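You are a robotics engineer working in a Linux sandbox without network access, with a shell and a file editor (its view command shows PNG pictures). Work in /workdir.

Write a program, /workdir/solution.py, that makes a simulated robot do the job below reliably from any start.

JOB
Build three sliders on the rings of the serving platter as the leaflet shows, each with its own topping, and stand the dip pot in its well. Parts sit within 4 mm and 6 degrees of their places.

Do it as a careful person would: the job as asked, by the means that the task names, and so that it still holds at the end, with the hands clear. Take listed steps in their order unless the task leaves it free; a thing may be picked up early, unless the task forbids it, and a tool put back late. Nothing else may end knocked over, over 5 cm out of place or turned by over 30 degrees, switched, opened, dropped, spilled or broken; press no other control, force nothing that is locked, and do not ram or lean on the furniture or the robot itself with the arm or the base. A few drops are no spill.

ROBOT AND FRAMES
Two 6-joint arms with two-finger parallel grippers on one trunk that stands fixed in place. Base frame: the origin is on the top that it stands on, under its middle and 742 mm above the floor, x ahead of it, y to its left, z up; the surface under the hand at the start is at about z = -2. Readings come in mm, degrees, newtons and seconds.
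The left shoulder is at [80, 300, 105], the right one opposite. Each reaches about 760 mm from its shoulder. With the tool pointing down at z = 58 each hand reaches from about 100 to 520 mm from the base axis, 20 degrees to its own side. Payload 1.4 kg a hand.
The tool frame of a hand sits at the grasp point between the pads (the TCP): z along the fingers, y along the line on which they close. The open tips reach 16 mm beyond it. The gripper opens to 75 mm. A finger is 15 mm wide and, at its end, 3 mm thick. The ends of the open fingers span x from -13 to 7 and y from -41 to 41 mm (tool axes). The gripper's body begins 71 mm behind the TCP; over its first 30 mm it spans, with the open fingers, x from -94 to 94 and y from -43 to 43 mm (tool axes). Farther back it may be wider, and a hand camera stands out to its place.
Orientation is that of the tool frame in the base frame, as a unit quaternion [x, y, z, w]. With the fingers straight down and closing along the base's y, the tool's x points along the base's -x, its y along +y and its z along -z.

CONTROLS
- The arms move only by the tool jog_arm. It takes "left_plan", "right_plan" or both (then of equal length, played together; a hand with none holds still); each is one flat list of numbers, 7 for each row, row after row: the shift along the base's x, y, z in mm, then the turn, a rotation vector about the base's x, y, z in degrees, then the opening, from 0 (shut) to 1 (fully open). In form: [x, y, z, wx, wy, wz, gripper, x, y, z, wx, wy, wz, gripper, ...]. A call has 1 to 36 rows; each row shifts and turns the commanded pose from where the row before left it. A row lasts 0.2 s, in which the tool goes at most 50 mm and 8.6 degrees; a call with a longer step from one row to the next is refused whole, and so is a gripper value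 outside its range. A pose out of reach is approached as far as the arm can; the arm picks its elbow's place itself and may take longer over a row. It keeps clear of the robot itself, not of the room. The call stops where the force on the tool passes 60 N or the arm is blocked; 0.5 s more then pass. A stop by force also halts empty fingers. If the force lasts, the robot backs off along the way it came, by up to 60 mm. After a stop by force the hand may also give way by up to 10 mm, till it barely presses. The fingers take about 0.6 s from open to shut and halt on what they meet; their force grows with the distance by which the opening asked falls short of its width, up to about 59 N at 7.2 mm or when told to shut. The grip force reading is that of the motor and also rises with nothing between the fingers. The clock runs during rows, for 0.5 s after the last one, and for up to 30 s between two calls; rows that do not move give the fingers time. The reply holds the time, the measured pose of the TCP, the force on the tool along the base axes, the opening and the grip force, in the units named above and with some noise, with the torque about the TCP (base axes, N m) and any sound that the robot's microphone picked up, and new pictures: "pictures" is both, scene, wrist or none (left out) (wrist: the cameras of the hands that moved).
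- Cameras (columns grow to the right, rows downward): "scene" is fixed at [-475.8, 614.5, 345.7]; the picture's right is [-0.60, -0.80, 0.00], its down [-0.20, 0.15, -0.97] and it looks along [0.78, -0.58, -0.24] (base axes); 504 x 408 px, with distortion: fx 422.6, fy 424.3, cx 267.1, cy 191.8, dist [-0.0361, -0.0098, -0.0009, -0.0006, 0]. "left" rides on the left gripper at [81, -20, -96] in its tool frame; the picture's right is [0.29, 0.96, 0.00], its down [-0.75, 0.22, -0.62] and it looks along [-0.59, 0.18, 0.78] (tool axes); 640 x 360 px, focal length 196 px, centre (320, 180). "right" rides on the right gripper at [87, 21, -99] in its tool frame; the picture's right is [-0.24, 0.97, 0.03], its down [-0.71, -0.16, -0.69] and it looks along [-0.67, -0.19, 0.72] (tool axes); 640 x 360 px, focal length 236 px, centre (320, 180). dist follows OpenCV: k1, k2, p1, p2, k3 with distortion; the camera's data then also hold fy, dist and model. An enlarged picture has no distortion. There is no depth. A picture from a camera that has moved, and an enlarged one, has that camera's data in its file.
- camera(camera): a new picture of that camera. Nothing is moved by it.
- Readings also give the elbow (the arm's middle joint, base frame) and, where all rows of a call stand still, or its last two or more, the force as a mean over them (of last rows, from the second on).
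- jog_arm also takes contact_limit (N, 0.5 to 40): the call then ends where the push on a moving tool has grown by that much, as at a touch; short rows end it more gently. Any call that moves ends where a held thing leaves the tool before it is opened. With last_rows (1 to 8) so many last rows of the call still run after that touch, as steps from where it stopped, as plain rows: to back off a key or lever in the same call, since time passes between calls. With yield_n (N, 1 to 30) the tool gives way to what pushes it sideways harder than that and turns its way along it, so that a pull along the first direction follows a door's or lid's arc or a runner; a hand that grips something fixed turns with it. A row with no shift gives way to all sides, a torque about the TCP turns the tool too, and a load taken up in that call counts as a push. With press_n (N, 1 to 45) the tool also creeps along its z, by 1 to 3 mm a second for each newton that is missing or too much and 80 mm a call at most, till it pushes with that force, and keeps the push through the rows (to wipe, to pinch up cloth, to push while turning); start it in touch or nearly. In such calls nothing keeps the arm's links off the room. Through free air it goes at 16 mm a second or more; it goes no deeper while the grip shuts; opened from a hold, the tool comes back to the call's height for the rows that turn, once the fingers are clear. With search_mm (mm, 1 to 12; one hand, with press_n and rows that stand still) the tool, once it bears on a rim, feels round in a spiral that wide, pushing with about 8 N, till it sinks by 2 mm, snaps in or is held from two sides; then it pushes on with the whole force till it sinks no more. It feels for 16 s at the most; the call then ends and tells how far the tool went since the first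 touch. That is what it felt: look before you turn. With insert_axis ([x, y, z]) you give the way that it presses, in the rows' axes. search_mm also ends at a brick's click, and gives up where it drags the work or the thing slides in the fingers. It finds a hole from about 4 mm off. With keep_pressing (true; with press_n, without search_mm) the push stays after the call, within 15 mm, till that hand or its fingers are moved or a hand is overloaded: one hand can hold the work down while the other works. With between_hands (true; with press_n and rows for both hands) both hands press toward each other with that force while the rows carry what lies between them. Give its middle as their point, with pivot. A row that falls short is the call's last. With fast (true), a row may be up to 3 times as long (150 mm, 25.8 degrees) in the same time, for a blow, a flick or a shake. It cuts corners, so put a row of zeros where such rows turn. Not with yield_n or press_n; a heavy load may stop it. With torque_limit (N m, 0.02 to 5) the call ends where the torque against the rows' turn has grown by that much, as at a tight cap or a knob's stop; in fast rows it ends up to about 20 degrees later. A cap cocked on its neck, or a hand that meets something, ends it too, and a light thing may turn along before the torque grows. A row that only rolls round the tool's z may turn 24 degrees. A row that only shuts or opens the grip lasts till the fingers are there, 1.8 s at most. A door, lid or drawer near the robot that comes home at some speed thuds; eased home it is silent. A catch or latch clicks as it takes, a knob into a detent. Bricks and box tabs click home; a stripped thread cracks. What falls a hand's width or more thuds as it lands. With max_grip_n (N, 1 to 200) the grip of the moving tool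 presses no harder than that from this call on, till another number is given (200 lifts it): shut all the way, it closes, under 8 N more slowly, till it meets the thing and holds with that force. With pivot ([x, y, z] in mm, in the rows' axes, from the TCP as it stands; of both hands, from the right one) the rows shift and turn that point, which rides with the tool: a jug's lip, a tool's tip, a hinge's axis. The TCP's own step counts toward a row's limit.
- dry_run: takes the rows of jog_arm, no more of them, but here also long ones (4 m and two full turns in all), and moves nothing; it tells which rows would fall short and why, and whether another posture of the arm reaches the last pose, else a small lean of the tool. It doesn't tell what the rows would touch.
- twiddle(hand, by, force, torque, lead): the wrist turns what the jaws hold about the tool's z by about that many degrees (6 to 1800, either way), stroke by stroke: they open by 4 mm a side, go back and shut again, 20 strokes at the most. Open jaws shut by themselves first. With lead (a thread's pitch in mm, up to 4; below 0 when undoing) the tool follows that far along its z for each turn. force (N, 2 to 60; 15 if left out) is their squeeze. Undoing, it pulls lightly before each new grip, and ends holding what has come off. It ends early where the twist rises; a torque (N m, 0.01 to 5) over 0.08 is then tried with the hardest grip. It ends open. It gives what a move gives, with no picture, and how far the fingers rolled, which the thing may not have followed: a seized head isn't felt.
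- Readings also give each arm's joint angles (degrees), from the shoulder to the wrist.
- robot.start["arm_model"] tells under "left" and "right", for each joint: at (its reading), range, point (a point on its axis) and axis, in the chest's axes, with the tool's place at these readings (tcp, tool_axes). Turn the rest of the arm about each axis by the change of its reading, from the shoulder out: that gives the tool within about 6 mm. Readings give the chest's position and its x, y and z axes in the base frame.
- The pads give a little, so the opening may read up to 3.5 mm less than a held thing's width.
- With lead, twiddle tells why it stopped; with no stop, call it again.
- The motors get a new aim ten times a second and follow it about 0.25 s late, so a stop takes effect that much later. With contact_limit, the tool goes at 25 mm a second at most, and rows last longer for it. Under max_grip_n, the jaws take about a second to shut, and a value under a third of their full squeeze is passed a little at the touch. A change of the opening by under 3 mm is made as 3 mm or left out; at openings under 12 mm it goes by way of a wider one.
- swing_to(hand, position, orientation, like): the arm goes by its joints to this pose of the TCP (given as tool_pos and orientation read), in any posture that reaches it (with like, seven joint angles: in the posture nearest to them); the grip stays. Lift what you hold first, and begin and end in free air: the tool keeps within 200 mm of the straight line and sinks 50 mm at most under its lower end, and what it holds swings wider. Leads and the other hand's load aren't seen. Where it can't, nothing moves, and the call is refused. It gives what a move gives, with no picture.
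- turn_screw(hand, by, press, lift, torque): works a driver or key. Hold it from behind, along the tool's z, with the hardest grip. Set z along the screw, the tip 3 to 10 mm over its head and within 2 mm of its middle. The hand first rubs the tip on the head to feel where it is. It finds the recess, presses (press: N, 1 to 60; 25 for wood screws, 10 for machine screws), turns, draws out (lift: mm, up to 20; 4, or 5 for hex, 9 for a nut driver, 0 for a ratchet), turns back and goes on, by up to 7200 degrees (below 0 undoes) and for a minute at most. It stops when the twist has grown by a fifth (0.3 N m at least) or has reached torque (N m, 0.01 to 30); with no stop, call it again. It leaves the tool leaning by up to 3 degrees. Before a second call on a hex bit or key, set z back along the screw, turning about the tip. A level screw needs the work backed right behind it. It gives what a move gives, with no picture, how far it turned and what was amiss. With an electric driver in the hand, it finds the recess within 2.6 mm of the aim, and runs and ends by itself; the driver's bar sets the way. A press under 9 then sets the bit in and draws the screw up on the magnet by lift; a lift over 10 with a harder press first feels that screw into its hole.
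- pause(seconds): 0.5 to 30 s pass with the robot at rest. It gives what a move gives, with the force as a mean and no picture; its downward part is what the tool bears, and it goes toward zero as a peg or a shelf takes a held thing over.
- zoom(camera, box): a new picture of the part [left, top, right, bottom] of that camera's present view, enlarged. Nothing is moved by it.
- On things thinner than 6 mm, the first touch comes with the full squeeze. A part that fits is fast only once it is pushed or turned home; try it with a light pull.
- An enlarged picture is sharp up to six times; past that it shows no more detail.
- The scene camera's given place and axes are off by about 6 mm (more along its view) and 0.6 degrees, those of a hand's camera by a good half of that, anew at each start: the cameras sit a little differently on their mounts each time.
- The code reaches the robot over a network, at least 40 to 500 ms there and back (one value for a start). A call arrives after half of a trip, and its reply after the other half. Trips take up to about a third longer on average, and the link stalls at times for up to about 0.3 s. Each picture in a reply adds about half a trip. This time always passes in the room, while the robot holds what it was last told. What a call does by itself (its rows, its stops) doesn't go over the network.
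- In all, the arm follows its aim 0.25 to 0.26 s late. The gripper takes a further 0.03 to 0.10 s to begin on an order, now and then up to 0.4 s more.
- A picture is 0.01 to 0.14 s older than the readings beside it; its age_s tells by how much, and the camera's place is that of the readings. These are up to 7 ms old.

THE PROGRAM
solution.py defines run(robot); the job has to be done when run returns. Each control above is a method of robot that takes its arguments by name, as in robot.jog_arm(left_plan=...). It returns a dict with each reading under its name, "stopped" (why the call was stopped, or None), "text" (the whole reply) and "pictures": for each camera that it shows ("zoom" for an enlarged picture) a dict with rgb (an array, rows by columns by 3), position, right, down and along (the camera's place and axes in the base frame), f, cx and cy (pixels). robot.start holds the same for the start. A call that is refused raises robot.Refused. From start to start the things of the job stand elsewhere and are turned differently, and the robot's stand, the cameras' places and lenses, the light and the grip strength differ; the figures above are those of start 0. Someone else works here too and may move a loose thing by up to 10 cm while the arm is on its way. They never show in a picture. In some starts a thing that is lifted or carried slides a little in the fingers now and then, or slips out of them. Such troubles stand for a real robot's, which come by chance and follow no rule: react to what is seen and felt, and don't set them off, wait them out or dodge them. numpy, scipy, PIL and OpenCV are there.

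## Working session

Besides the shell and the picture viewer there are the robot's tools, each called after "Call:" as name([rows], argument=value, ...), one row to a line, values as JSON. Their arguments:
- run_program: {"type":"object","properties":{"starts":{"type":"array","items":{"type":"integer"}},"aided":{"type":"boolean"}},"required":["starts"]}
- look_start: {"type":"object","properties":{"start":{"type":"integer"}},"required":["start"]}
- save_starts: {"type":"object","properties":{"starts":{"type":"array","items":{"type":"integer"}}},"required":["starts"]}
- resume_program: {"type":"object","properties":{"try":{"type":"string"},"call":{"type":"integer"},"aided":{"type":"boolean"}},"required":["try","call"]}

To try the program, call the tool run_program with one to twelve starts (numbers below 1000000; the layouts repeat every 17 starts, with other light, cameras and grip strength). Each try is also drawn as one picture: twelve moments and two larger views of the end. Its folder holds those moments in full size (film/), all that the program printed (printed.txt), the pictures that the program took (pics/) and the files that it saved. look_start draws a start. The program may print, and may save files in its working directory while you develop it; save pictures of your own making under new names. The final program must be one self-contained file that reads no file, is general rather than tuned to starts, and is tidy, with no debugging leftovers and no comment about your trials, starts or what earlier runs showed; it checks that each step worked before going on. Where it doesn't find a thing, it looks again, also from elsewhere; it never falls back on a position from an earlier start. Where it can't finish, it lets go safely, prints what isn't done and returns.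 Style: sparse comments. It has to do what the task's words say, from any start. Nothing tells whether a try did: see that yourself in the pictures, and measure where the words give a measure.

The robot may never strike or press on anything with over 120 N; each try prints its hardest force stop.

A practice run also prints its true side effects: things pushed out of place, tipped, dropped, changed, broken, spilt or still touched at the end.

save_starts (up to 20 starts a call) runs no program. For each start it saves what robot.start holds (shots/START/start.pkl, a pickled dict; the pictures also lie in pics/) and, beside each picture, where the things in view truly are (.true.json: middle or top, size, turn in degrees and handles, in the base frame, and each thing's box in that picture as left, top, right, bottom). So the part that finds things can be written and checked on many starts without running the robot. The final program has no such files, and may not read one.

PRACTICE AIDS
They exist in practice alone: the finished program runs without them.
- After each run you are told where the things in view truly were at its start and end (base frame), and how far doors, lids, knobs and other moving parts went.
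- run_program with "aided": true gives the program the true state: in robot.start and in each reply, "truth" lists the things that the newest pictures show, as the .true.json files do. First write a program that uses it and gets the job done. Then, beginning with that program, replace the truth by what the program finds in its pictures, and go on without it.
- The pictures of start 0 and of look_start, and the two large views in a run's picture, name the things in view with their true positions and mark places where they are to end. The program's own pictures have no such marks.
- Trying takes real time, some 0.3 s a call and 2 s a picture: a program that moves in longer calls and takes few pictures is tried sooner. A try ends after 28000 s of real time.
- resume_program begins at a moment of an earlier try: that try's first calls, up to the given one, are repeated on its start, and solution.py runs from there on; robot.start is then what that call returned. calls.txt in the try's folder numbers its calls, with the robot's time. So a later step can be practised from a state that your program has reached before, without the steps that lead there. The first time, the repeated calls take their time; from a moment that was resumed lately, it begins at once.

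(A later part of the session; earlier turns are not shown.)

```bash
cd /workdir && cat dev/src/e_plan.py && sed -n 1,60p dev/src/a_head.py
```

```text
# Leans of the fingers in degrees, and what each costs.
TILTS = {0: 0, 10: 0.5, 20: 2, 28: 4, -15: 12}
STOPS = [np.array([x, 45., 0.]) for x in (-112, 116, -65, -25)]
TIP_HEIGHT = {'dip pot': 17., 'bottom bun': 3.5, 'patty': 3., 'overturned dip pot': 4., 'overturned top bun': 14.}


def hand_points(arm, width):
    """Points on the fingers, the gripper's body, the wrist and the camera, in the tool frame."""
    points = []
    for side in (-1, 1):
        sections = finger(width, side)
        rings = np.concatenate([np.linspace(a, b, 7) for a, b in zip(sections[:4], sections[1:])])
        points.append(np.linspace(rings[:, [0, 3]], rings[:, [1, 2]], 5).reshape(-1, 3))
    points.append(list(product((-125, -90), (-40, 0, 40), (-150,))))
    points.append(arm.eye + np.array(list(product((-15, 0, 15), (-15, 0, 15), (-35, -18, 0)))) @ arm.eye_axes.T)
    return np.vstack(points)


def headroom(arm):
    """The room to keep under the hand: more under a tall part, which may slide down in the fingers."""
    return max(13, 0.7 * HEIGHT[arm.held.part.kind] + 4) if arm.held else 13


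class Planner:
    """Chooses how to hold a part, and how high to travel, so that the hand touches nothing else."""

    def __init__(self, scene):
        self.scene = scene

    def opening(self, kind):
        return min(75., 2 * RADIUS[kind] * self.scene.size + 12)

    def obstacles(self, X, ignore=None):
        """For each thing, how far the points are outside its footprint, and the height of its top."""
        scene = self.scene
        for part in scene.parts:
            if part is not ignore:
                yield apart(X, part.p) - RADIUS[part.kind] * scene.size, scene.top(part)
        if scene.platter:
            yield scene.outside(X), scene.platter.p[2]
        for middle, R, half in scene.trays():
            yield abs((abs((X - middle) @ R) - half)[..., :2].max(-1)) - 3, scene.common[0] + TRAY_RIM

    def clearance(self, X, foot, ignore):
        gaps = [np.maximum(outside, X[:, 2] - top).min() for outside, top in self.obstacles(X, ignore)
                if top > foot[2] + 2]
        # The leaflet leans back from somewhere behind the work.
        leaflet = max(440, foot[0] + 50) + 0.52 * (X[:, 2] - self.scene.common[0]) - X[:, 0]
        return min(gaps + [leaflet.min()])

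    @staticmethod
    def grip_pose(kind, foot, axes, yaw, tilt):
        R = attitude(yaw, tilt)
        offset = -R @ [-2 + 0.07 * tilt, 0, 14]
        offset[2] = TIP_HEIGHT.get(kind, 2.5) - (finger(0, 1)[0] @ R[2]).min()
        return foot + axes @ offset, axes @ R

    def approach(self, arm, part, foot, axes, tilt, height, avoid=()):
        """The best way for this arm to hold the part at this place: its cost and its yaw."""
        bearing, opening, options = arm.bearing(foot), self.opening(part.kind), []
        closing = [finger(opening - by, side)[0] for by in (8, 16, 24) for side in (-1, 1)]
        points = np.vstack([hand_points(arm, opening), *closing])
        posts = [np.zeros(3)] + [other.base + other.errors[14:17] for other in self.scene.arms]
        girth = np.where(points[:, 0] > 40, 54, 76)
        for turn in range(-100, 101, 10) if apart(foot, arm.base) < 620 else ():
            p, R = self.grip_pose(part.kind, foot, axes, bearing + turn, tilt)
            X = p + points @ R.T
            gap, room = self.clearance(X, foot, part), min((apart(X, post) - girth).min() for post in posts)
            if gap > -3 and room > 0:
                cost = (turn / 45) ** 2 + max(0, 8 - gap) ** 2 / 3 + max(0, 25 - room) ** 2 / 100
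                cost += sum(20 * (abs(bearing + turn - yaw) < 35) for other, yaw in avoid if other is arm)
                options.append((cost, bearing + turn, p, R))
        for cost, yaw, p, R in sorted(options, key=lambda o: o[0]):
            ends = p, p + max(height - foot[2], 0) * UP
            if all(arm.joints(e, R)[1] > -15 for e in ends) and all(arm.reading_for(e, R)[2] > 2.5 for e in ends):
                return cost, yaw
        return np.inf, None

    def direct(self, part, source, axes, target, avoid=()):
        """The best single carry."""
        height = max([self.scene.top(p) for p in self.scene.parts] + [source[2], target[2]]) + 14
        best = SimpleNamespace(cost=np.inf, part=part)
        for (tilt, cost), arm in product(TILTS.items(), self.scene.arms):
            if cost < best.cost:
                place_cost = self.approach(arm, part, target, np.eye(3), tilt, height)[0]
                if cost + place_cost < best.cost:
                    pick_cost, yaw = self.approach(arm, part, source, axes, tilt, height, avoid)
                    if cost + place_cost + pick_cost < best.cost:
                        best = SimpleNamespace(cost=cost + place_cost + pick_cost, part=part, arm=arm, tilt=tilt,
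                                               yaw=yaw, stop=None)
        return best

    def route(self, part, target, avoid):
        """The next carry: to the target, or to a free place from which another grip or the other arm goes on."""
        scene, axes = self.scene, lean(part.R[:, 2])
        best = self.direct(part, part.p, axes, target, avoid)
        for detour, stops in (6, STOPS), (14, [*RINGS, *self.vacated()]):
            for stop in filter(self.free, stops) if best.cost > detour else ():
                first = self.direct(part, part.p, axes, scene.spot(stop), avoid)
                first.cost += detour + self.direct(part, scene.spot(stop), np.eye(3), target).cost
                if first.cost < best.cost:
                    best, first.stop = first, stop
        return best

    def aside(self, part, avoid):
        """The best carry to a free place."""
        scene, best = self.scene, SimpleNamespace(cost=np.inf, part=part)
        for stop in filter(self.free, STOPS + self.vacated()):
            plan = self.direct(part, part.p, lean(part.R[:, 2]), scene.spot(stop), avoid)
            plan.cost += apart(part.p, scene.spot(stop)) / 100
            if plan.cost < best.cost:
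                best, plan.stop = plan, stop
        return best

    def turn_over(self, part, avoid):
        """One hand takes up an overturned part; then the other takes it over and sets it on a free place."""
        upright, plans = Thing(OVERTURNED[part.kind], part.p, part.R, None), [SimpleNamespace(cost=np.inf, part=part)]
        for giver, taker in self.scene.arms, self.scene.arms[::-1]:
            ways = {tilt: self.approach(giver, part, part.p, lean(part.R[:, 2]), tilt, 90, avoid) for tilt in TILTS}
            for stop in filter(self.free, STOPS + self.vacated()):
                then = SimpleNamespace(part=upright, arm=taker, tilt=0, stop=stop)
                place_cost = self.approach(taker, upright, self.scene.spot(stop), np.eye(3), 0, 90)[0] + stop[2] / 4
                plans += [SimpleNamespace(cost=TILTS[tilt] + cost + place_cost, part=part, arm=giver, tilt=tilt,
                                          yaw=yaw, stop=stop, then=then) for tilt, (cost, yaw) in ways.items()]
        return min(plans, key=lambda plan: plan.cost)

    def unwedge(self, plan, avoid):
        """This carry, or first that of a neighbour which leaves the fingers too little room."""
        scene, part, plans = self.scene, plan.part, [plan]
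        for other in [other for other in scene.parts if 25 < apart(other.p, part.p) < 75 and not scene.covered(other)]:
            plans.append(self.aside(other, avoid))
            scene.parts.remove(other)
            plans[-1].cost += 12 + min(self.aside(part, avoid).cost, 60)
            scene.parts.append(other)
        return min(plans, key=lambda plan: plan.cost)

    def vacated(self):
        """The places on the trays where parts have lain."""
        return [self.scene.local(former.p) for anchors, *_ in self.scene.rims for former in anchors]

    def free(self, point):
        return all(apart(self.scene.local(part.p), point) > 64 for part in self.scene.parts)

    def travel_height(self, arm, p, R):
        """The least height of the tool at which it can swing over to this pose."""
        points = hand_points(arm, max(arm.width, arm.opening))[::3]
        if arm.held:
            points = np.vstack([points, arm.held.p + self.scene.size * CLOUD[arm.held.part.kind][::5] @ arm.held.R.T])
        X = np.vstack([at * [1, 1, 0] + points @ axes.T for at, axes in sweep(arm, *arm.pose(), p, R, 40)])
        floor = np.full(len(X), self.scene.common[0] + TRAY_RIM)
        for outside, top in self.obstacles(X):
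            floor = np.where(outside < 12, np.maximum(floor, top), floor)
        return (floor - X[:, 2]).max() + headroom(arm)


def sweep(arm, p0, R0, p1, R1, n):
    """Poses of an eased move that goes round the arm's base."""
    def polar(p, R):
        bearing = arm.bearing(p) * DEG
        turn = np.angle((R[1, 1] - R[0, 0] - 1j * (R[0, 1] + R[1, 0])) / np.exp(1j * bearing))
        return np.array([bearing, apart(p, arm.base), p[2], bearing + turn])

    a, b = polar(p0, R0), polar(p1, R1)
    tip, poses = rotvec(rot((a[3] - b[3]) * UP) @ R1 @ R0.T), []
    for t in (1 - np.cos(np.linspace(0, np.pi, n + 1))) / 2:
        bearing, reach, z, yaw = a + t * (b - a)
        # Close to the base the camera needs room to pass.
        turning = min(t, 1 - t) * abs(b[3] - b[0] - a[3] + a[0]) / (20 * DEG)
        reach += max(0, 175 - reach) * min(1, turning)
        poses.append((arm.base + rot(bearing * UP) @ [reach, 0, z], rot((yaw - a[3]) * UP) @ rot(t * tip) @ R0))
    return poses


"""Build three sliders on the serving platter and stand the dip pot in its well.

The hand cameras fit the outlines of the parts and the platter. All fits go into one
adjustment that finds the things, their common size and the errors of the arms together.
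"""
from copy import copy
from itertools import combinations, islice, product
from types import SimpleNamespace

import cv2
import numpy as np
from numpy.linalg import inv, norm, solve
from scipy.ndimage import gaussian_filter1d, median_filter
from scipy.optimize import least_squares, linear_sum_assignment
from scipy.spatial.transform import Rotation

DEG = np.pi / 180
UP = np.array([0., 0., 1.])
DOWN = np.diag([-1., 1., -1.])

# Shapes in mm at nominal size, as (radius, height) from the foot up.
PROFILE = {
    'dip pot': [(21.5, 0), (23, 2), (26, 35), (25.2, 36)],
    'bottom bun': [(26.5, 0), (28.5, 2.5), (29, 6), (29, 14.5), (28.3, 16)],
    'patty': [(25, 0), (27.1, 2), (27.6, 5), (27.6, 9), (27.1, 12), (25, 14)],
    'tomato': [(24.8, 0), (25.8, 2), (25.8, 8), (24.8, 10)],
    'onion': [(23.8, 0), (24.8, 2), (24.8, 8), (23.8, 10)],
    'pineapple': [(26.5, 0), (27.2, 1.5), (27.2, 9.5), (26.5, 11)],
    'top bun': [(28.2, 0), (29, 2.5), (29, 8.5), (27.4, 14), (23.8, 19.2), (18.8, 23.2), (12, 26.2), (4, 28)],
}
KINDS = list(PROFILE)
# A part that lies upside down after a fall counts as a kind of its own, unless its two faces are alike.
OVERTURNED = {'overturned ' + kind: kind for kind in ('dip pot', 'bottom bun', 'top bun')}
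PROFILE |= {name: [(r, PROFILE[kind][-1][1] - z) for r, z in PROFILE[kind][::-1]] for name, kind in OVERTURNED.items()}
HEIGHT = {kind: shape[-1][1] for kind, shape in PROFILE.items()}
RADIUS = {kind: max(shape)[0] for kind, shape in PROFILE.items()}
RIM = {'dip pot': (23.8, 35.3), 'bottom bun': (29, 14.4), 'tomato': (25.2, 10), 'onion': (22.6, 10),
       'pineapple': (26.5, 11), 'overturned dip pot': (21.9, 35.5), 'overturned bottom bun': (28.3, 15.2),
       'overturned top bun': (28.4, 27.5)}
# The height at which a thing shows its roundest outline.
WAIST = {'ring': 0, 'dip pot': 34, 'bottom bun': 14, 'patty': 8, 'tomato': 8, 'onion': 8, 'pineapple': 8,
         'top bun': 12, 'overturned dip pot': 35, 'overturned bottom bun': 10, 'overturned top bun': 26}
SAUCE = (23.2, 29)
STACK_BASE = {'step': (28, 2.5), 'line': (28.6, 15.3)}
TRAY, TRAY_FLOOR, TRAY_RIM = np.array([162.5, 132.5, 0.]), 3.8, 12.

# Mean and spread of each kind's appearance().
LOOKS = {
    'dip pot': ([4.15, 0.71, 0.85, -2.87, -0.09, 0.03], [0.3, 0.05, 0.3, 0.3, 0.13, 0.1]),
    'bottom bun': ([5.1, 0.55, -0.38, -2.64, 0.06, -0.25], [0.22, 0.07, 0.33, 0.16, 0.15, 0.1]),
    'patty': ([4.45, 0.67, 0.5, -2.0, -0.42, 0.25], [0.26, 0.045, 0.25, 0.2, 0.18, 0.12]),
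    'tomato': ([5.05, 0.73, 1.53, -2.05, -0.34, 0.46], [0.22, 0.075, 0.27, 0.25, 0.2, 0.22]),
    'onion': ([5.1, 0.29, 0.57, -2.54, -0.11, -0.05], [0.21, 0.11, 0.32, 0.43, 0.22, 0.1]),
    'pineapple': ([5.2, 0.72, -1.2, -1.15, -1.5, -0.09], [0.22, 0.07, 0.45, 0.24, 0.22, 0.14]),
    'top bun': ([4.77, 0.65, 0.54, -2.22, 1.45, -0.28], [0.25, 0.07, 0.35, 0.24, 0.38, 0.13]),
    'overturned dip pot': ([5.1, 0.23, -0.2, -3.2, -0.12, 0.01], [0.26, 0.1, 0.35, 0.3, 0.22, 0.08]),
    'overturned bottom bun': ([4.95, 0.74, 0.1, -3.28, 0.0, -0.03], [0.22, 0.07, 0.35, 0.22, 0.15, 0.09]),
    'overturned top bun': ([5.13, 0.56, -0.45, -2.72, 0.16, -0.28], [0.22, 0.07, 0.35, 0.17, 0.17, 0.11]),
}
```

View /workdir/runs/059_start17003/film.png

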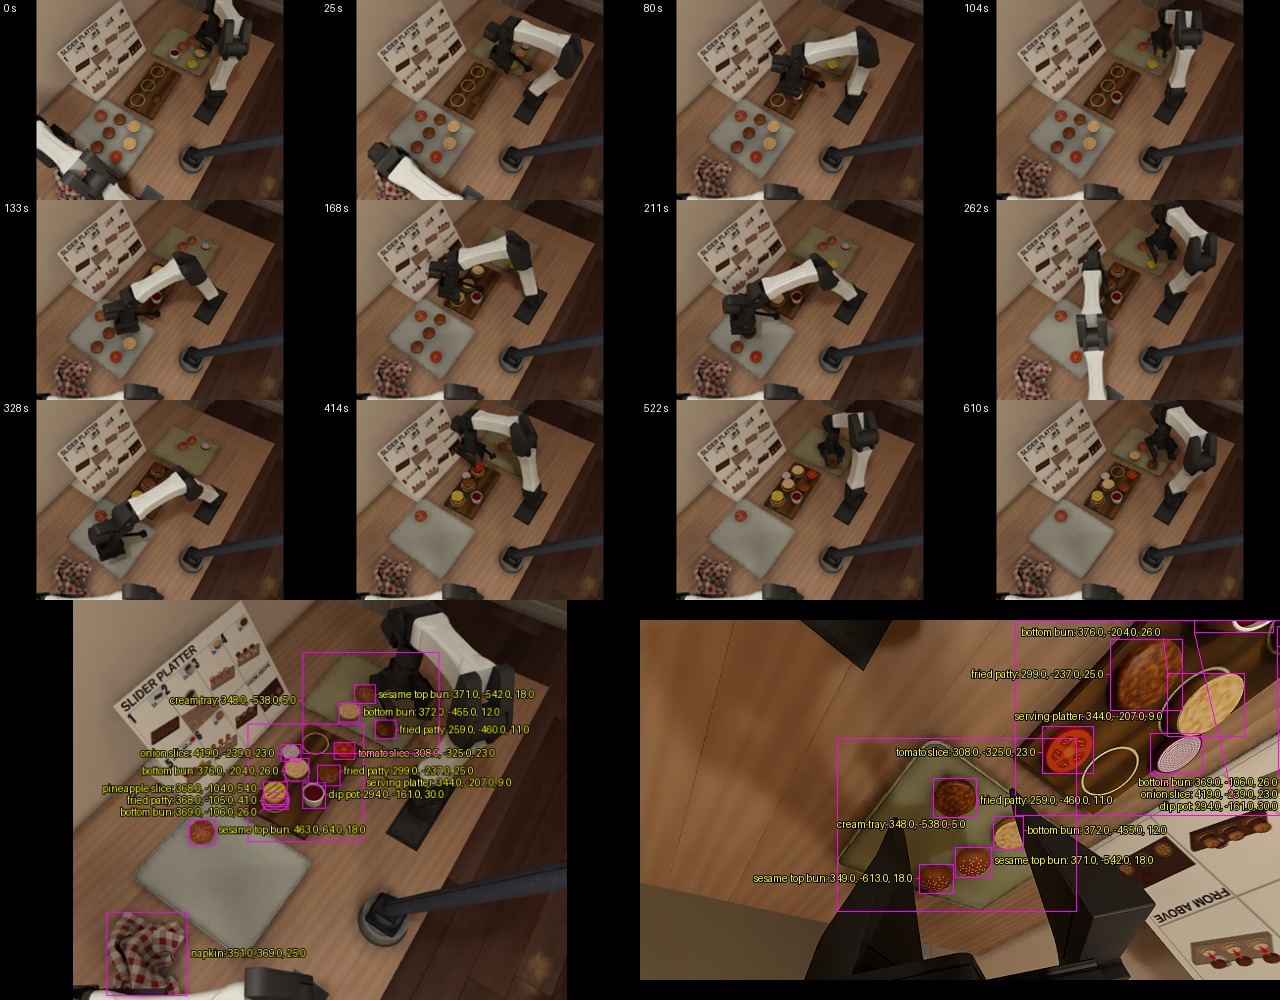

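```bash
cd /workdir && wc -l runs/059_start17003/calls.txt && ls runs/059_start17003/pics | wc -l && ls runs/059_start17003/pics | tail -5 && head -5 runs/059_start17003/calls.txt | cut -c1-250 && grep -n -i -E "stop|left the|thud|sound" runs/059_start17003/calls.txt | cut -c1-250 | head -20; cat dev/pm.py
```

```text
471 runs/059_start17003/calls.txt
420
495_zoom.png
506_zoom.json
506_zoom.png
512_right.json
512_right.png
1 4.0 s jog_arm
2 4.2 s zoom
3 4.5 s zoom
4 6.8 s jog_arm
5 7.0 s zoom
# pm.py RUN from to cols [pattern]
import sys,glob,os,cv2,numpy as np
d,a,b,cols=sys.argv[1],int(sys.argv[2]),int(sys.argv[3]),int(sys.argv[4]);pat=sys.argv[5] if len(sys.argv)>5 else ''
F=sorted(glob.glob(d+'/pics/*.png'),key=lambda f:int(os.path.basename(f).split('_')[0]))
F=[f for f in F if a<=int(os.path.basename(f).split('_')[0])<=b and (('zoom' not in f) if pat=='w' else pat in f)]
w=1600//cols;h=w*9//16;ims=[]
for f in F:
    im=cv2.resize(cv2.imread(f),(w,h),interpolation=cv2.INTER_AREA);cv2.putText(im,os.path.basename(f)[:-4],(3,14),0,.5,(0,255,255),1,cv2.LINE_AA);ims.append(im)
while len(ims)%cols:ims.append(0*ims[0])
cv2.imwrite('/workdir/dev/m1.png',np.vstack([np.hstack(ims[i:i+cols]) for i in range(0,len(ims),cols)]));print(len(F))
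```

```bash
cd /workdir && awk '$2>325 && $2<440' runs/059_start17003/calls.txt | awk '{printf "%s:%s:%s  ", $1,$2,$4}' | fold -w 200; echo; grep -n pause runs/059_start17003/calls.txt; ls runs/059_start17003/pics/*.png | sed 's/.*\///' | sort -n | tr '\n' ' '
```

```text
274:326.0:jog_arm  275:326.1:zoom  276:327.9:jog_arm  277:334.9:jog_arm  278:335.9:jog_arm  279:336.1:camera  280:336.4:zoom  281:337.6:jog_arm  282:337.8:camera  283:338.1:zoom  284:339.1:jog_arm  28
5:340.0:jog_arm  286:341.5:jog_arm  287:343.2:jog_arm  288:343.3:camera  289:343.6:zoom  290:344.0:zoom  291:347.8:jog_arm  292:348.9:jog_arm  293:349.1:camera  294:349.4:zoom  295:350.9:jog_arm  296:
351.0:zoom  297:352.3:jog_arm  298:352.5:zoom  299:353.5:jog_arm  300:355.8:jog_arm  301:357.3:jog_arm  302:357.4:zoom  303:358.8:jog_arm  304:359.0:zoom  305:360.5:jog_arm  306:365.4:jog_arm  307:367
.6:pause  308:369.0:jog_arm  309:370.7:jog_arm  310:371.8:jog_arm  311:372.0:camera  312:393.3:jog_arm  313:394.4:jog_arm  314:394.6:camera  315:394.9:zoom  316:396.4:jog_arm  317:396.6:zoom  318:397.
6:jog_arm  319:398.7:jog_arm  320:398.9:zoom  321:400.4:jog_arm  322:401.6:jog_arm  323:401.8:camera  324:411.2:jog_arm  325:411.4:camera  326:411.7:zoom  327:413.6:jog_arm  328:413.8:camera  329:414.
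2:zoom  330:428.1:jog_arm  331:428.3:camera  332:428.6:zoom  333:430.1:jog_arm  334:430.3:zoom  335:431.3:jog_arm  336:432.4:jog_arm  337:432.6:zoom  338:433.6:jog_arm  339:435.9:jog_arm  340:437.4:jo
g_arm  341:437.6:zoom  342:439.0:jog_arm  343:439.1:zoom  
307:307 367.6 s pause
466:466 590.8 s pause
000_left.png 000_right.png 000_scene.png 002_zoom.png 003_zoom.png 006_zoom.png 007_zoom.png 009_zoom.png 010_zoom.png 013_zoom.png 014_zoom.png 016_zoom.png 017_zoom.png 019_zoom.png 020_zoom.png 021_left.png 021_right.png 023_left.png 023_right.png 024_left.png 024_right.png 025_left.png 025_right.png 027_left.png 027_right.png 028_left.png 028_right.png 033_right.png 034_zoom.png 036_zoom.png 038_zoom.png 043_zoom.png 045_zoom.png 049_right.png 050_zoom.png 052_right.png 053_zoom.png 060_right.png 061_zoom.png 065_right.png 066_zoom.png 068_zoom.png 070_zoom.png 077_zoom.png 079_zoom.png 084_right.png 085_zoom.png 087_right.png 088_zoom.png 093_right.png 094_zoom.png 097_right.png 098_zoom.png 101_zoom.png 103_zoom.png 108_zoom.png 110_zoom.png 113_right.png 114_zoom.png 117_right.png 118_zoom.png 123_right.png 124_zoom.png 128_right.png 129_zoom.png 131_zoom.png 133_zoom.png 138_zoom.png 140_zoom.png 143_right.png 144_zoom.png 147_right.png 148_zoom.png 153_right.png 154_zoom.png 158_right.png 159_zoom.png 161_zoom.png 163_zoom.png 169_zoom.png 171_zoom.png 174_right.png 175_zoom.png 177_right.png 178_zoom.png 185_right.png 186_zoom.png 187_zoom.png 191_right.png 192_zoom.png 194_zoom.png 196_zoom.png 201_zoom.png 204_zoom.png 207_right.png 208_zoom.png 210_right.png 211_zoom.png 219_right.png 220_zoom.png 221_zoom.png 224_left.png 225_zoom.png 228_zoom.png 230_zoom.png 235_zoom.png 237_zoom.png 241_left.png 242_zoom.png 244_left.png 245_zoom.png 254_left.png 255_zoom.png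 256_zoom.png 260_right.png 261_zoom.png 263_zoom.png 266_zoom.png 271_zoom.png 273_zoom.png 277_right.png 278_zoom.png 280_right.png 281_zoom.png 289_right.png 290_zoom.png 292_zoom.png 295_right.png 296_zoom.png 298_zoom.png 300_zoom.png 304_zoom.png 306_zoom.png 311_right.png 312_zoom.png 314_right.png 315_zoom.png 320_right.png 321_zoom.png 322_zoom.png 326_right.png 327_zoom.png 329_zoom.png 331_zoom.png 335_zoom.png 337_zoom.png 345_right.png 349_right.png 350_zoom.png 352_zoom.png 355_zoom.png 358_right.png 360_right.png 361_zoom.png 363_right.png 364_zoom.png 367_right.png 368_zoom.png 370_zoom.png 373_zoom.png 378_zoom.png 380_zoom.png 383_right.png 384_zoom.png 386_right.png 387_zoom.png 391_right.png 392_zoom.png 396_right.png 397_zoom.png 399_zoom.png 401_zoom.png 406_zoom.png 408_zoom.png 411_right.png 412_zoom.png 414_right.png 415_zoom.png 419_right.png 420_zoom.png 424_right.png 425_zoom.png 427_zoom.png 430_zoom.png 435_zoom.png 437_zoom.png 440_right.png 441_zoom.png 443_right.png 444_zoom.png 453_right.png 454_zoom.png 457_right.png 458_zoom.png 460_zoom.png 462_zoom.png 466_zoom.png 468_zoom.png 471_right.png 472_zoom.png 474_right.png 475_zoom.png 486_right.png 487_zoom.png 490_right.png 491_zoom.png 493_zoom.png 495_zoom.png 506_zoom.png 512_right.png 
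```

```bash
cd /workdir && python3 dev/pm.py runs/059_start17003 326 368 4
```

```text
18
```

View /workdir/dev/m1.png

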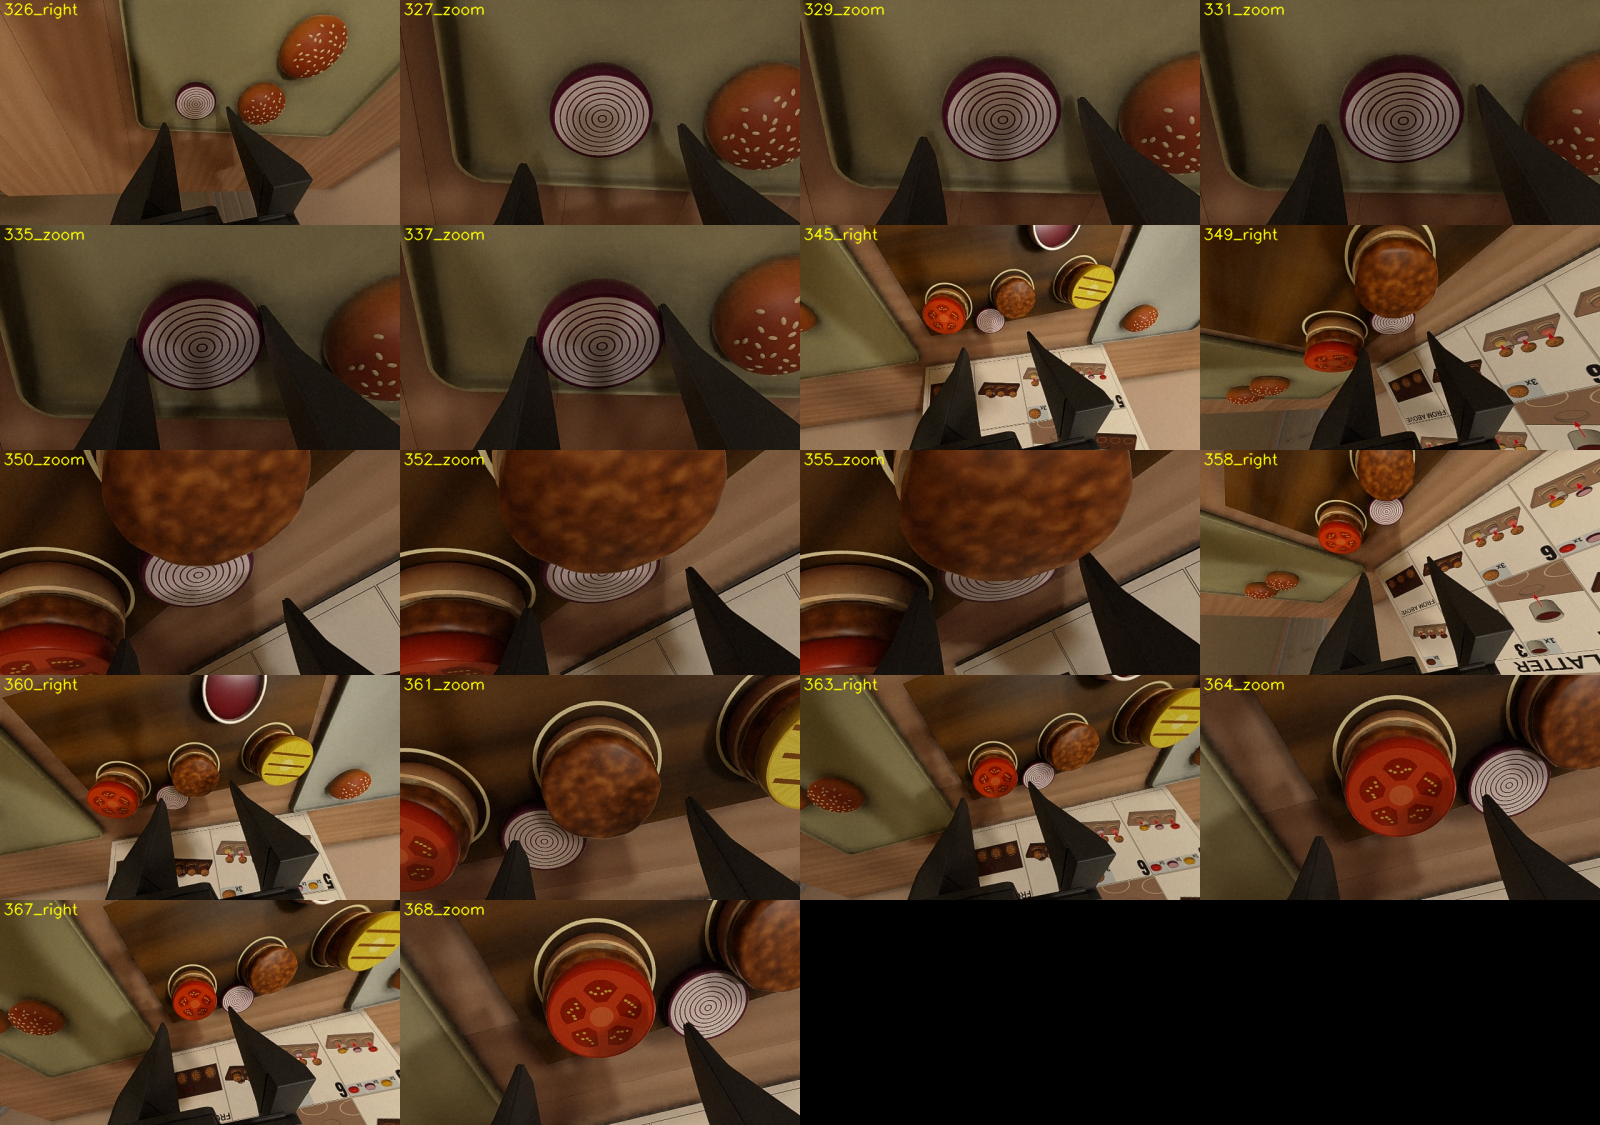

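```bash
cd /workdir && python3 dev/pm.py runs/059_start17003 440 512 5 && cp dev/m1.png dev/m2.png; sed -n 440,471p runs/059_start17003/calls.txt | tr '\n' ';'; cat dev/src/d_scene.py
```

```text
24
440 557.5 s jog_arm;441 558.4 s jog_arm;442 559.3 s jog_arm;443 560.8 s jog_arm;444 562.4 s jog_arm;445 562.6 s camera;446 563.0 s zoom;447 569.5 s jog_arm;448 572.4 s jog_arm;449 572.5 s camera;450 572.9 s zoom;451 574.4 s jog_arm;452 574.5 s zoom;453 576.0 s jog_arm;454 576.2 s zoom;455 577.3 s jog_arm;456 578.3 s jog_arm;457 579.2 s jog_arm;458 580.2 s jog_arm;459 581.1 s jog_arm;460 582.0 s jog_arm;461 582.8 s jog_arm;462 585.4 s jog_arm;463 586.9 s jog_arm;464 587.0 s zoom;465 588.6 s jog_arm;466 590.8 s pause;467 592.2 s jog_arm;468 594.0 s jog_arm;469 595.3 s jog_arm;470 595.5 s camera;471 610.0 s jog_arm;class Thing:
    """A part, by the middle of its foot, or the platter. Its height is rest @ (table, tray floor, size)."""

    def __init__(self, kind, p, R, rest):
        self.kind, self.p, self.R, self.rest = kind, p, R, rest


ON_TABLE, ON_TRAY = np.array([1., 0., 0.]), np.array([1., 1., 0.])


def on_platter(height=0.):
    return np.array([1., 0., BOARD_HEIGHT + height])


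class Scene:
    """What the cameras have seen, and the estimate that explains it best."""

    # Table height, tray floor, common size; then for each kind its own size and the bias of its edges in pixels.
    USUAL = np.r_[-4, TRAY_FLOOR, 1, np.zeros(2 * len(KINDS))]
    SPREAD = np.r_[8, 0.3, 0.06, [0.01, 0.3] * len(KINDS)]

    def __init__(self, arms):
        self.arms, self.views, self.parts, self.platter, self.rims = arms, [], [], None, []
        self.common, self.looks = self.USUAL.copy(), dict(LOOKS)

    @property
    def size(self):
        return self.common[2]

    def level(self, rest):
        return rest @ self.common[:3]

    def spot(self, point):
        return self.platter.p + self.size * self.platter.R @ point

    def local(self, p):
        return (p - self.platter.p) @ self.platter.R / self.size

    def top(self, part):
        return (part.p + self.size * CLOUD[part.kind] @ part.R.T)[:, 2].max()

    def covered(self, part):
        return any(apart(other.p, part.p) < 25 and other.p[2] > part.p[2] + 4 for other in self.parts)

    def add(self, arm, picture):
        view = View(picture)
        R = view.R @ arm.eye_axes.T
        view.q = arm.joints(view.p - R @ arm.stated_eye, R)[0]
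        view.arm, view.width, view.looks, view.slack, view.seen = arm, arm.width, self.looks, np.zeros(6), {}
        if arm.last_view:
            view.slack, view.seen, arm.last_view.seen = arm.last_view.slack, arm.last_view.seen, {}
        self.aim(view)
        self.mask(view)
        self.views.append(view)
        arm.last_view = view
        return view

    @staticmethod
    def aim(view):
        view.hand_p, view.hand_R, by_errors = view.arm.locate(view.q, view.slack)
        view.p, view.R = view.hand_p + view.hand_R @ view.arm.eye, view.hand_R @ view.arm.eye_axes
        return by_errors

    def mask(self, view):
        view.cover[:] = 0
        order = sorted(self.parts, key=lambda t: t.p[2] - apart(t.p, view.p))
        view.rank = {part: i + 1 for i, part in enumerate(order)}
        for part in order:
            view.hide(part.p + self.size * CLOUD[part.kind] @ part.R.T, view.rank[part])
        held = view.arm.held
        if held:
            view.hide(view.hand_p + (held.p + self.size * CLOUD[held.part.kind] @ held.R.T) @ view.hand_R.T, 200)
        for sections in (finger(view.width, -1), finger(view.width, 1)):
            for pair in zip(sections, sections[1:]):
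                view.hide(view.hand_p + np.vstack(pair) @ view.hand_R.T, 255)

    @staticmethod
    def sighting(view, found):
        """A fit in the camera's frame, with the errors that averaging over edge points does not remove."""
        d = (found.p - view.p) @ view.R
        information = twice(view.R.T) @ found.information @ twice(view.R)
        if found.kind == 'platter':
            noise, depth = np.diag([0.1] * 3 + [0.002] * 3) ** 2, 0.002
        else:
            noise = np.diag([0.25 + 0.3 * norm(d) / view.f] * 3 + [0.03] * 3) ** 2
            depth = 0.02 if found.resting else 0.008
            axis = found.R[:, 2] @ view.R
            noise[3:, 3:] += 100 * np.outer(axis, axis)
        noise[:3, :3] += depth ** 2 * np.outer(d, d)
        return SimpleNamespace(kind=found.kind, d=d / found.size, R=view.R.T @ found.R, shown=found.shown, f=view.f,
                               weight=solve(np.eye(6) + information @ noise, information),
                               trust=200 if found.kind == 'platter' and found.match > 0.85 else 20)

    def sighted(self, view, sighting):
        """The pose that one sighting gives, and how the common values scale its distance."""
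        factor = np.zeros(len(self.common))
        factor[2] = 1
        if sighting.kind in KINDS:
            i = 3 + 2 * KINDS.index(sighting.kind)
            factor[i:i + 2] = 1, sighting.d[2] / sighting.f / RADIUS[sighting.kind]
        scale = factor @ self.common
        return view.p + scale * view.R @ sighting.d, view.R @ sighting.R, factor / scale

    def adjust(self, rounds=2):
        """Robust least squares over the common values, the arms' errors, the things and each view's slack."""
        views = [view for view in self.views if view.seen]
        things = list(dict.fromkeys(thing for view in views for thing in view.seen))
        ends = np.cumsum([0, len(self.common)] + [len(Arm.SPREAD)] * 2 + [6] * len(things))
        index = {key: slice(a, b) for key, a, b in zip([self, *self.arms, *things], ends, ends[1:])}
        n, stiff = ends[-1], np.repeat([0.5, 0.2 * DEG], 3) ** -2
        for _ in range(rounds):
            H, b, slacks = np.zeros((n, n)), np.zeros(n), []
            prior = np.r_[self.SPREAD, Arm.SPREAD, Arm.SPREAD] ** -2
            H[np.diag_indices(n)] = np.r_[prior, np.tile([1e-4] * 3 + [1.] * 3, len(things))]
            b[:len(prior)] = -prior * np.concatenate([self.common - self.USUAL] + [a.errors for a in self.arms])
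            for thing in things:
                if thing.rest is not None:
                    i = index[thing].start
                    columns = [0, 1, 2, i + 2, i + 3, i + 4]
                    J = np.hstack([np.outer([-1, 0, 0], thing.rest), np.eye(3)])
                    w = np.array([0.15, 0.001, 0.001]) ** -2
                    H[np.ix_(columns, columns)] += J.T * w @ J
                    b[columns] -= J.T * w @ [thing.p[2] - self.level(thing.rest), -thing.R[1, 2], thing.R[0, 2]]
            for view in views:
                by_errors = self.aim(view)
                columns = np.r_[(index[self], index[view.arm], *(index[thing] for thing in view.seen))]
                m, own, axes = len(columns), np.eye(6 * len(view.seen)), twice(view.R)
                rows, weighted, misses = [], [], []
                for k, (thing, sighting) in enumerate(view.seen.items()):
                    p, R, scaling = self.sighted(view, sighting)
                    turn = rotvec(R @ thing.R.T) if thing.kind == 'platter' else skew(thing.R[:, 2]) @ R[:, 2]
                    miss, by_hand = np.concatenate([p - thing.p, turn]), lever(thing.p - view.hand_p)
                    rows.append(np.hstack([np.outer([*thing.p - view.p, 0, 0, 0], scaling), by_hand @ by_errors,
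                                           -own[6 * k:6 * k + 6], by_hand]))
                    weight = axes @ sighting.weight @ axes.T
                    weighted.append(weight @ rows[-1] / (1 + miss @ weight @ miss / sighting.trust))
                    misses.append(miss)
                A, c = np.vstack(rows).T @ np.vstack(weighted), -np.concatenate(misses) @ np.vstack(weighted)
                slack = solve(A[m:, m:] + np.diag(stiff), np.column_stack([A[m:, :m], c[m:] - stiff * view.slack]))
                H[np.ix_(columns, columns)] += A[:m, :m] - A[:m, m:] @ slack[:, :m]
                b[columns] += c[:m] - A[:m, m:] @ slack[:, m]
                slacks.append((columns, slack))
            x = solve(H, b)
            self.common += x[index[self]]
            for arm in self.arms:
                arm.errors += x[index[arm]]
            for thing in things:
                thing.p, thing.R = thing.p + x[index[thing]][:3], rot(x[index[thing]][3:]) @ thing.R
            for view, (columns, slack) in zip(views, slacks):
                view.slack = view.slack + slack[:, -1] - slack[:, :-1] @ x[columns]
        for view in self.views:
            self.aim(view)

    def detect(self, view, kinds, z, tilt=3., expected=()):
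        """Things of these kinds that stand at about height z: the best fit and the likeness to each kind."""
        centre = view.p + view.R[:, 2] * 150
        spots = list(circles(view, z + 14, centre, 300, np.arange(21, 39, 1.5), 0.42)[:20])
        if 'dip pot' in kinds:
            spots += list(circles(view, z + 35, centre, 300, np.arange(20, 30, 1.5), 0.42)[:20])
        detections = []
        for spot in spots:
            fits, scores = {}, {}
            for kind in [kind for kind in kinds if WAIST[kind] > spot[2] - z - 15]:
                foot = z + (BOARD_HEIGHT - TRAY_FLOOR) * (kind == 'ring')
                p = view.p + (spot - view.p) * (view.p[2] - foot - WAIST[kind]) / (view.p[2] - spot[2])
                guess = SimpleNamespace(kind=kind, p=np.r_[p[:2], foot], R=np.eye(3), size=self.size, match=1)
                if likeness(view, guess) > 0.01:
                    found = fit(view, kind, guess.p, guess.R, self.size, 12., tilt)
                    if found and found.shown > 0.55 and abs(found.p[2] - foot) < 0.15 * norm(p - view.p):
                        fits[kind], scores[kind] = found, likeness(view, found)
            if scores and max(scores.values()) > 0.25:
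                best = max(scores, key=lambda kind: scores[kind] * (1.3 if kind in expected else 1))
                detections.append((fits[best], scores))
        detections.sort(key=lambda d: -max(d[1].values()) * d[0].match)
        return [d for i, d in enumerate(detections) if all(apart(d[0].p, e[0].p) > 35 for e in detections[:i])]

    def take_stock(self):
        """Builds the map from all views so far. Gives the names of what is still missing."""
        self.parts, self.platter, entries = [], None, []
        for view in self.views:
            self.mask(view)
            if not hasattr(view, 'detections'):
                view.detections = [(self.sighting(view, found), scores)
                                   for found, scores in self.detect(view, KINDS + ['ring'], self.level(ON_TRAY))]
            entries += [(view, *detection) for detection in view.detections]
        entries.sort(key=lambda e: norm(e[1].d) / max(e[2].values()))
        for gate in (0, 18, 25, 30, 30):
            votes = {}
            for view in self.views:
                view.seen = {}
            for view, sighting, scores in entries:
                rest = on_platter() if sighting.kind == 'ring' else ON_TRAY
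                ray = view.R @ sighting.d
                p = view.p + ray * ((self.level(rest) - view.p[2]) / ray[2] if gate else self.size)
                thing = min(votes, key=lambda t: apart(t.p, p), default=None)
                if thing is None or apart(thing.p, p) >= gate:
                    thing = Thing(sighting.kind, p, np.eye(3), rest)
                    votes[thing] = dict.fromkeys(KINDS + ['ring'], 0.)
                if thing.kind == sighting.kind:
                    view.seen[thing] = sighting
                for kind, score in scores.items():
                    votes[thing][kind] += score ** 2 * min(1, (260 / norm(sighting.d)) ** 2)
            self.adjust(5)
        self.votes = votes  #D
        rings = [t for t in votes if max(votes[t], key=votes[t].get) == 'ring']
        self.platter = self.find_platter([ring.p for ring in rings], self.views)
        others = [t for t in votes if t not in rings and (self.platter is None or self.outside(t.p) > 0)]
        others.sort(key=lambda t: -max(votes[t].values()))
        others = [t for i, t in enumerate(others) if all(apart(t.p, stronger.p) > 45 for stronger in others[:i])]
        table = np.array([[votes[t][kind] for kind in KIT] for t in others]).reshape(-1, len(KIT))
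        missing = list(KIT)
        for i, j in zip(*linear_sum_assignment(np.log(table + 0.02), maximize=True)):
            if table[i, j] > max(0.6, 0.1 * table[i].max()):
                self.parts.append(Thing(KIT[j], others[i].p, np.eye(3), ON_TRAY))
                missing.remove(KIT[j])
        for _ in range(2):
            for view in self.views:
                self.mask(view)
                view.seen = {}
                self.track(view, self.landmarks())
            self.adjust(4)
        return missing + ['platter'] * (self.platter is None)

    def find_platter(self, rings, views):
        guesses = []
        for (a, b), (i, j) in product(combinations(rings, 2), product(range(3), repeat=2)):
            if i != j and abs(apart(a, b) / apart(RINGS[i], RINGS[j]) / self.size - 1) < 0.1:
                d = (b - a) * np.sign(j - i)
                R = rot(np.arctan2(d[1], d[0]) * UP)
                p = (a + b - self.size * R @ (RINGS[i] + RINGS[j])) / 2
                if all(apart(p, guess.p) > 20 for guess in guesses):
                    guesses.append(Thing('platter', np.r_[p[:2], self.level(on_platter())], R, on_platter()))
        evidence = {}
        for guess in guesses:
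            fits = [fit(view, 'platter', guess.p, guess.R, self.size, 8.) for view in views]
            if any(found and found.match > 0.65 and found.shown > 0.4 for found in fits):
                evidence[guess] = sum(found.evidence for found in fits if found)
        print('platter evidence', np.round(sorted(evidence.values())))  #D
        return max(evidence, key=evidence.get, default=None)

    def learn_looks(self):
        """Light and colours vary, so from now on a kind is told mostly by the parts that have been found."""
        samples = {kind: [LOOKS[kind][0]] for kind in KINDS}
        for view, part in product(self.views, self.parts):
            if part in view.seen and norm(part.p - view.p) < 300:
                features = appearance(view, SimpleNamespace(size=self.size, **vars(part)), view.rank[part])
                samples[part.kind] += [] if features is None else [features]
        for kind in KINDS:
            mean, spread = np.array(LOOKS[kind])
            self.looks[kind] = 0.7 * np.median(samples[kind], 0) + 0.3 * mean, spread

    def find_trays(self):
        """Fits a rim round the parts on either side of the platter."""
        for side in (-1, 1):
            anchors = {part: part.p for part in self.parts if side * (part.p[1] - self.platter.p[1]) > 0}
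            if not anchors:
                continue
            P = np.array(list(anchors.values()))
            middle, t = np.r_[P.mean(0)[:2], self.common[0] + TRAY_RIM - 1], np.arange(-260, 261, 2.)
            X = middle + np.stack(np.broadcast_arrays(t[None], t[:, None], 0), -1)
            edges, total = 0, 1e-3
            for view in self.views:
                u = view.project(X)
                weight = view.sees(u, 0) * ((X - view.p) @ view.R[:, 2] > 50) * (250 / norm(X - view.p, axis=2)) ** 4
                edges, total = edges + directions(view.sample(u), 0.03) @ [1, 1j] * weight, total + weight
            best = 0, None
            for angle in np.arange(180) * DEG:
                R, aligned = rot(angle * UP), np.real(edges / total * np.exp(-2j * angle))
                turned = cv2.warpAffine(aligned, cv2.getRotationMatrix2D((130, 130), angle / DEG, 1), aligned.shape)
                low, high = ((P - middle) @ R).min(0) - 20, ((P - middle) @ R).max(0) + 20
                lines = [gaussian_filter1d(image[(t > low[k]) & (t < high[k])].mean(0), 1.5)
                         for k, image in ((1, turned), (0, -turned.T))]
                for half in np.outer(np.arange(0.88, 1.1, 0.01), TRAY):
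                    scores = np.array([np.interp([t - h, t + h], t, line).sum(0) * (t - h < a) * (t + h > b)
                                       for line, h, a, b in zip(lines, half, low, high)])
                    if scores.max(1).sum() > best[0]:
                        best = scores.max(1).sum(), (middle + R[:, :2] @ t[scores.argmax(1)], R, half)
            print('tray', round(best[0], 2), best[1][0], best[1][2] * 2, rotvec(best[1][1])[2] / DEG)  #D
            if best[0] > 1.5:
                self.rims.append((anchors, *best[1]))

    def trays(self):
        """Middle, axes and half size of each tray. They follow their parts as the map is refined."""
        for anchors, middle, R, half in self.rims:
            yield middle + np.median([part.p - p for part, p in anchors.items()], 0), R, half

    def track(self, view, things):
        """Fits things of the map in a view. Gives those that should be in plain sight and are not."""
        absent = []
        for thing in things:
            distance, rank = norm(thing.p - view.p), view.rank.get(thing, 0)
            view.seen.pop(thing, None)
            if distance > (550 if thing is self.platter else 400):
                continue
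            stacked = thing.kind != 'dip pot' and thing.rest is not None and thing.rest[2] > 0
            if thing is self.platter:
                found = self.fit_platter(view)
            elif stacked or thing.rest is ON_TRAY:
                found = fit(view, thing.kind, thing.p, thing.R, self.size, 8., 0.3 if stacked else 1.5, rank, stacked)
            else:
                found = fit_leaning(view, thing.kind, thing.p, thing.R, self.size, rank)
            if found and (found.shown > 0.45 or thing is self.platter):
                if confirmed(view, found, rank):
                    view.seen[thing] = self.sighting(view, found)
                elif distance < 280 and (found.match < 0.4 if thing is self.platter else found.shown > 0.6):
                    absent.append(thing)
        return absent

    def fit_platter(self, view):
        """An arm that has not seen the platter yet may be some centimetres out."""
        p, R = self.platter.p, self.platter.R
        fits = [fit(view, 'platter', p, R, self.size, reach, rank=0) for reach in (3., 8.)]
        found = max(filter(None, fits), key=lambda found: found.match, default=None)
        if found and found.match < 0.7 and (rough := fit_widely(view, 'platter', p, R, self.size, 0)):
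            if rough.match > 0.8 and rough.shown > 0.35:
                print('   wide platter', view.arm.name, round(found.match, 2), round(rough.match, 2), round(rough.shown, 2), rough.p - p)  #D
                return fit(view, 'platter', rough.p, rough.R, self.size, rank=0)
        return found

    def shows_platter(self, view):
        return self.platter in view.seen and view.seen[self.platter].shown > 0.35

    def knows_platter(self, arm):
        return any(self.shows_platter(view) for view in self.views if view.arm is arm)

    def refind_platter(self, view):
        """Finds the bare platter by its rings. If the arm has seen it elsewhere before, it has been moved."""
        rings = [found.p for found, _ in self.detect(view, ['ring'], self.level(ON_TRAY))]
        if guess := self.find_platter(rings, [view]):
            if self.knows_platter(view.arm):
                self.forget(self.platter)
                self.platter.p, self.platter.R = guess.p, guess.R
            view.seen[self.platter] = self.sighting(view, fit(view, 'platter', guess.p, guess.R, self.size, 8.))
            self.adjust(4)

    def landmarks(self):
        """What is followed from view to view. Layers of a stack look too much alike from the side."""
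        parts = [part for part in self.parts if part.rest is ON_TRAY and not self.covered(part)]
        return parts + [self.platter] * bool(self.platter)

    def forget(self, thing):
        """The thing has moved: its earlier sightings go on serving the arms' calibration only."""
        former = copy(thing)
        for view in self.views:
            if thing in view.seen:
                view.seen[former] = view.seen.pop(thing)
        return former

    def missing(self):
        kinds = list(KIT)
        for part in self.parts + [arm.held.part for arm in self.arms if arm.held]:
            kinds.remove(OVERTURNED.get(part.kind, part.kind))
        return kinds

    def update(self, view, things):
        """Takes a new view in, following things that have shifted. Gives those that are gone."""
        absent = self.track(view, things)
        self.adjust()
        for thing in [thing for thing in things if thing in view.seen and view.seen[thing].shown > 0.6]:
            p = self.sighted(view, view.seen[thing])[0]
            distance = norm(p - view.p)
            if norm(np.cross(p - thing.p, p - view.p)) > (1 + distance / 100) * distance:
                print('   shifted', thing.kind, p - thing.p, round(distance))  #D
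                sighting = view.seen.pop(thing)
                if distance < 260:
                    riders = [part for part in self.parts if thing is self.platter and self.outside(part.p) < 0]
                    for moved in riders + [thing]:
                        self.forget(moved)
                        moved.p = moved.p + p - thing.p
                    view.seen[thing] = sighting
                self.adjust()
        view.arm.slack = view.slack
        return absent

    def drift(self, view, bun):
        """How far a stack has slid, from the near side of its bottom bun. None if that is not seen."""
        for reach in (4., 8.):
            found = fit(view, 'stack', bun.p, bun.R, self.size, reach, 0.3, resting=True)
            if found and found.match > 0.55 and abs(found.p[2] - bun.p[2]) < 7:
                ray = found.p + HEIGHT[bun.kind] / 2 * UP - view.p
                ray[:2] *= 1 - 0.9 * RADIUS[bun.kind] / norm(ray[:2])
                return found.p - bun.p - ray * (found.p - bun.p)[2] / ray[2]
        return None

    def outside(self, X):
        """How far points are outside the platter's footprint."""
        return self.size * (abs(self.local(X)) - BOARD)[..., :2].max(-1)

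    def floor(self, p):
        return self.level(on_platter() if self.outside(p) < -15 else ON_TABLE)

    def find_rest(self, view, part):
        """Takes a stray part to lie flat on what is under it, unless the view fits clearly better with a lean."""
        on_tray = any((abs((part.p - middle) @ R) - half)[:2].max() < 0 for middle, R, half in self.trays())
        rest = on_platter() if self.outside(part.p) < 0 else ON_TRAY if on_tray else ON_TABLE
        if under := [HEIGHT[other.kind] for other in self.parts if other is not part and apart(other.p, part.p) < 22]:
            rest = rest + sum(under) * UP
        p, rank = np.r_[part.p[:2], self.level(rest)], view.rank[part]
        flat = fit(view, part.kind, p, np.eye(3), self.size, 14., 0.3, rank, True)
        free = fit_leaning(view, part.kind, part.p, part.R, self.size, rank)
        print('   rest', rest, flat and (round(flat.match, 2), flat.p - p), free and (round(free.match, 2), free.p - p, free.R[:2, 2] / DEG))  #D
        if flat and free and flat.match > max(0.8, free.match - 0.08) and abs(flat.p[2] - p[2]) < 3.5:
            self.forget(part)
            part.p, part.R, part.rest = flat.p, np.eye(3), rest

    def find_aside(self, view, part):
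        """Looks round the place of a layer that may have been knocked, since its bare ring can pass for it."""
        rank = view.rank[part]
        here = fit(view, part.kind, part.p, part.R, self.size, 8., 0.3, rank, True)
        if here and here.match > 0.75 and confirmed(view, here, rank):
            return
        fits = [fit(view, part.kind, p, part.R, self.size, 12., 0.3, rank, True) for p in part.p + circle(24, 0, 12)[0]]
        best = max(fits, key=lambda found: likeness(view, found, rank))
        print('   aside', here and round(here.match, 2), round(likeness(view, best, rank), 2), best and best.p - part.p)  #D
        if likeness(view, best, rank) > 0.84 and apart(best.p, part.p) > 12:
            self.forget(part)
            part.p = np.r_[best.p[:2], part.p[2]]

    def explained(self, view, found, scores):
        """Whether a fit is only a known part mistaken for another, or lies where it would be hidden."""
        middle = found.p + HEIGHT[found.kind] / 2 * found.R[:, 2]
        for part in self.parts:
            top = self.top(part)
            heights = np.array([(part.p[2] + top) / 2, top, middle[2]])
            misses = apart(view.p + np.outer(heights - view.p[2], middle - view.p) / (middle[2] - view.p[2]), part.p)
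            mistaken = misses[0] < 14 and scores.get(part.kind, 0) >= scores[found.kind]
            if mistaken or (middle[2] < top + 2 and any(misses < [22, 22, 35])):
                return True
        return found.p[2] < self.floor(found.p) - 11

    def discover(self, view, kinds):
        """A part of one of these kinds that is not on the map, at whatever height it lies."""
        best, part = 0.6, None
        highest = max([self.top(p) for p in self.parts if p.kind != 'dip pot'] + [self.level(on_platter())])
        for z in np.arange(self.level(ON_TRAY), highest + 10, 16):
            for found, scores in self.detect(view, list(dict.fromkeys(KINDS + kinds)), z, 10., kinds):
                score = scores[found.kind] * (0.5 + found.match / 2) * (found.kind in kinds)
                if score > best and found.p[2] < highest + 15 and not self.explained(view, found, scores):
                    ray = found.p - view.p
                    p = view.p + ray * min(1, (self.floor(found.p) - view.p[2]) / ray[2])
                    best, part = score, Thing(found.kind, p, found.R, None)
        return part
```

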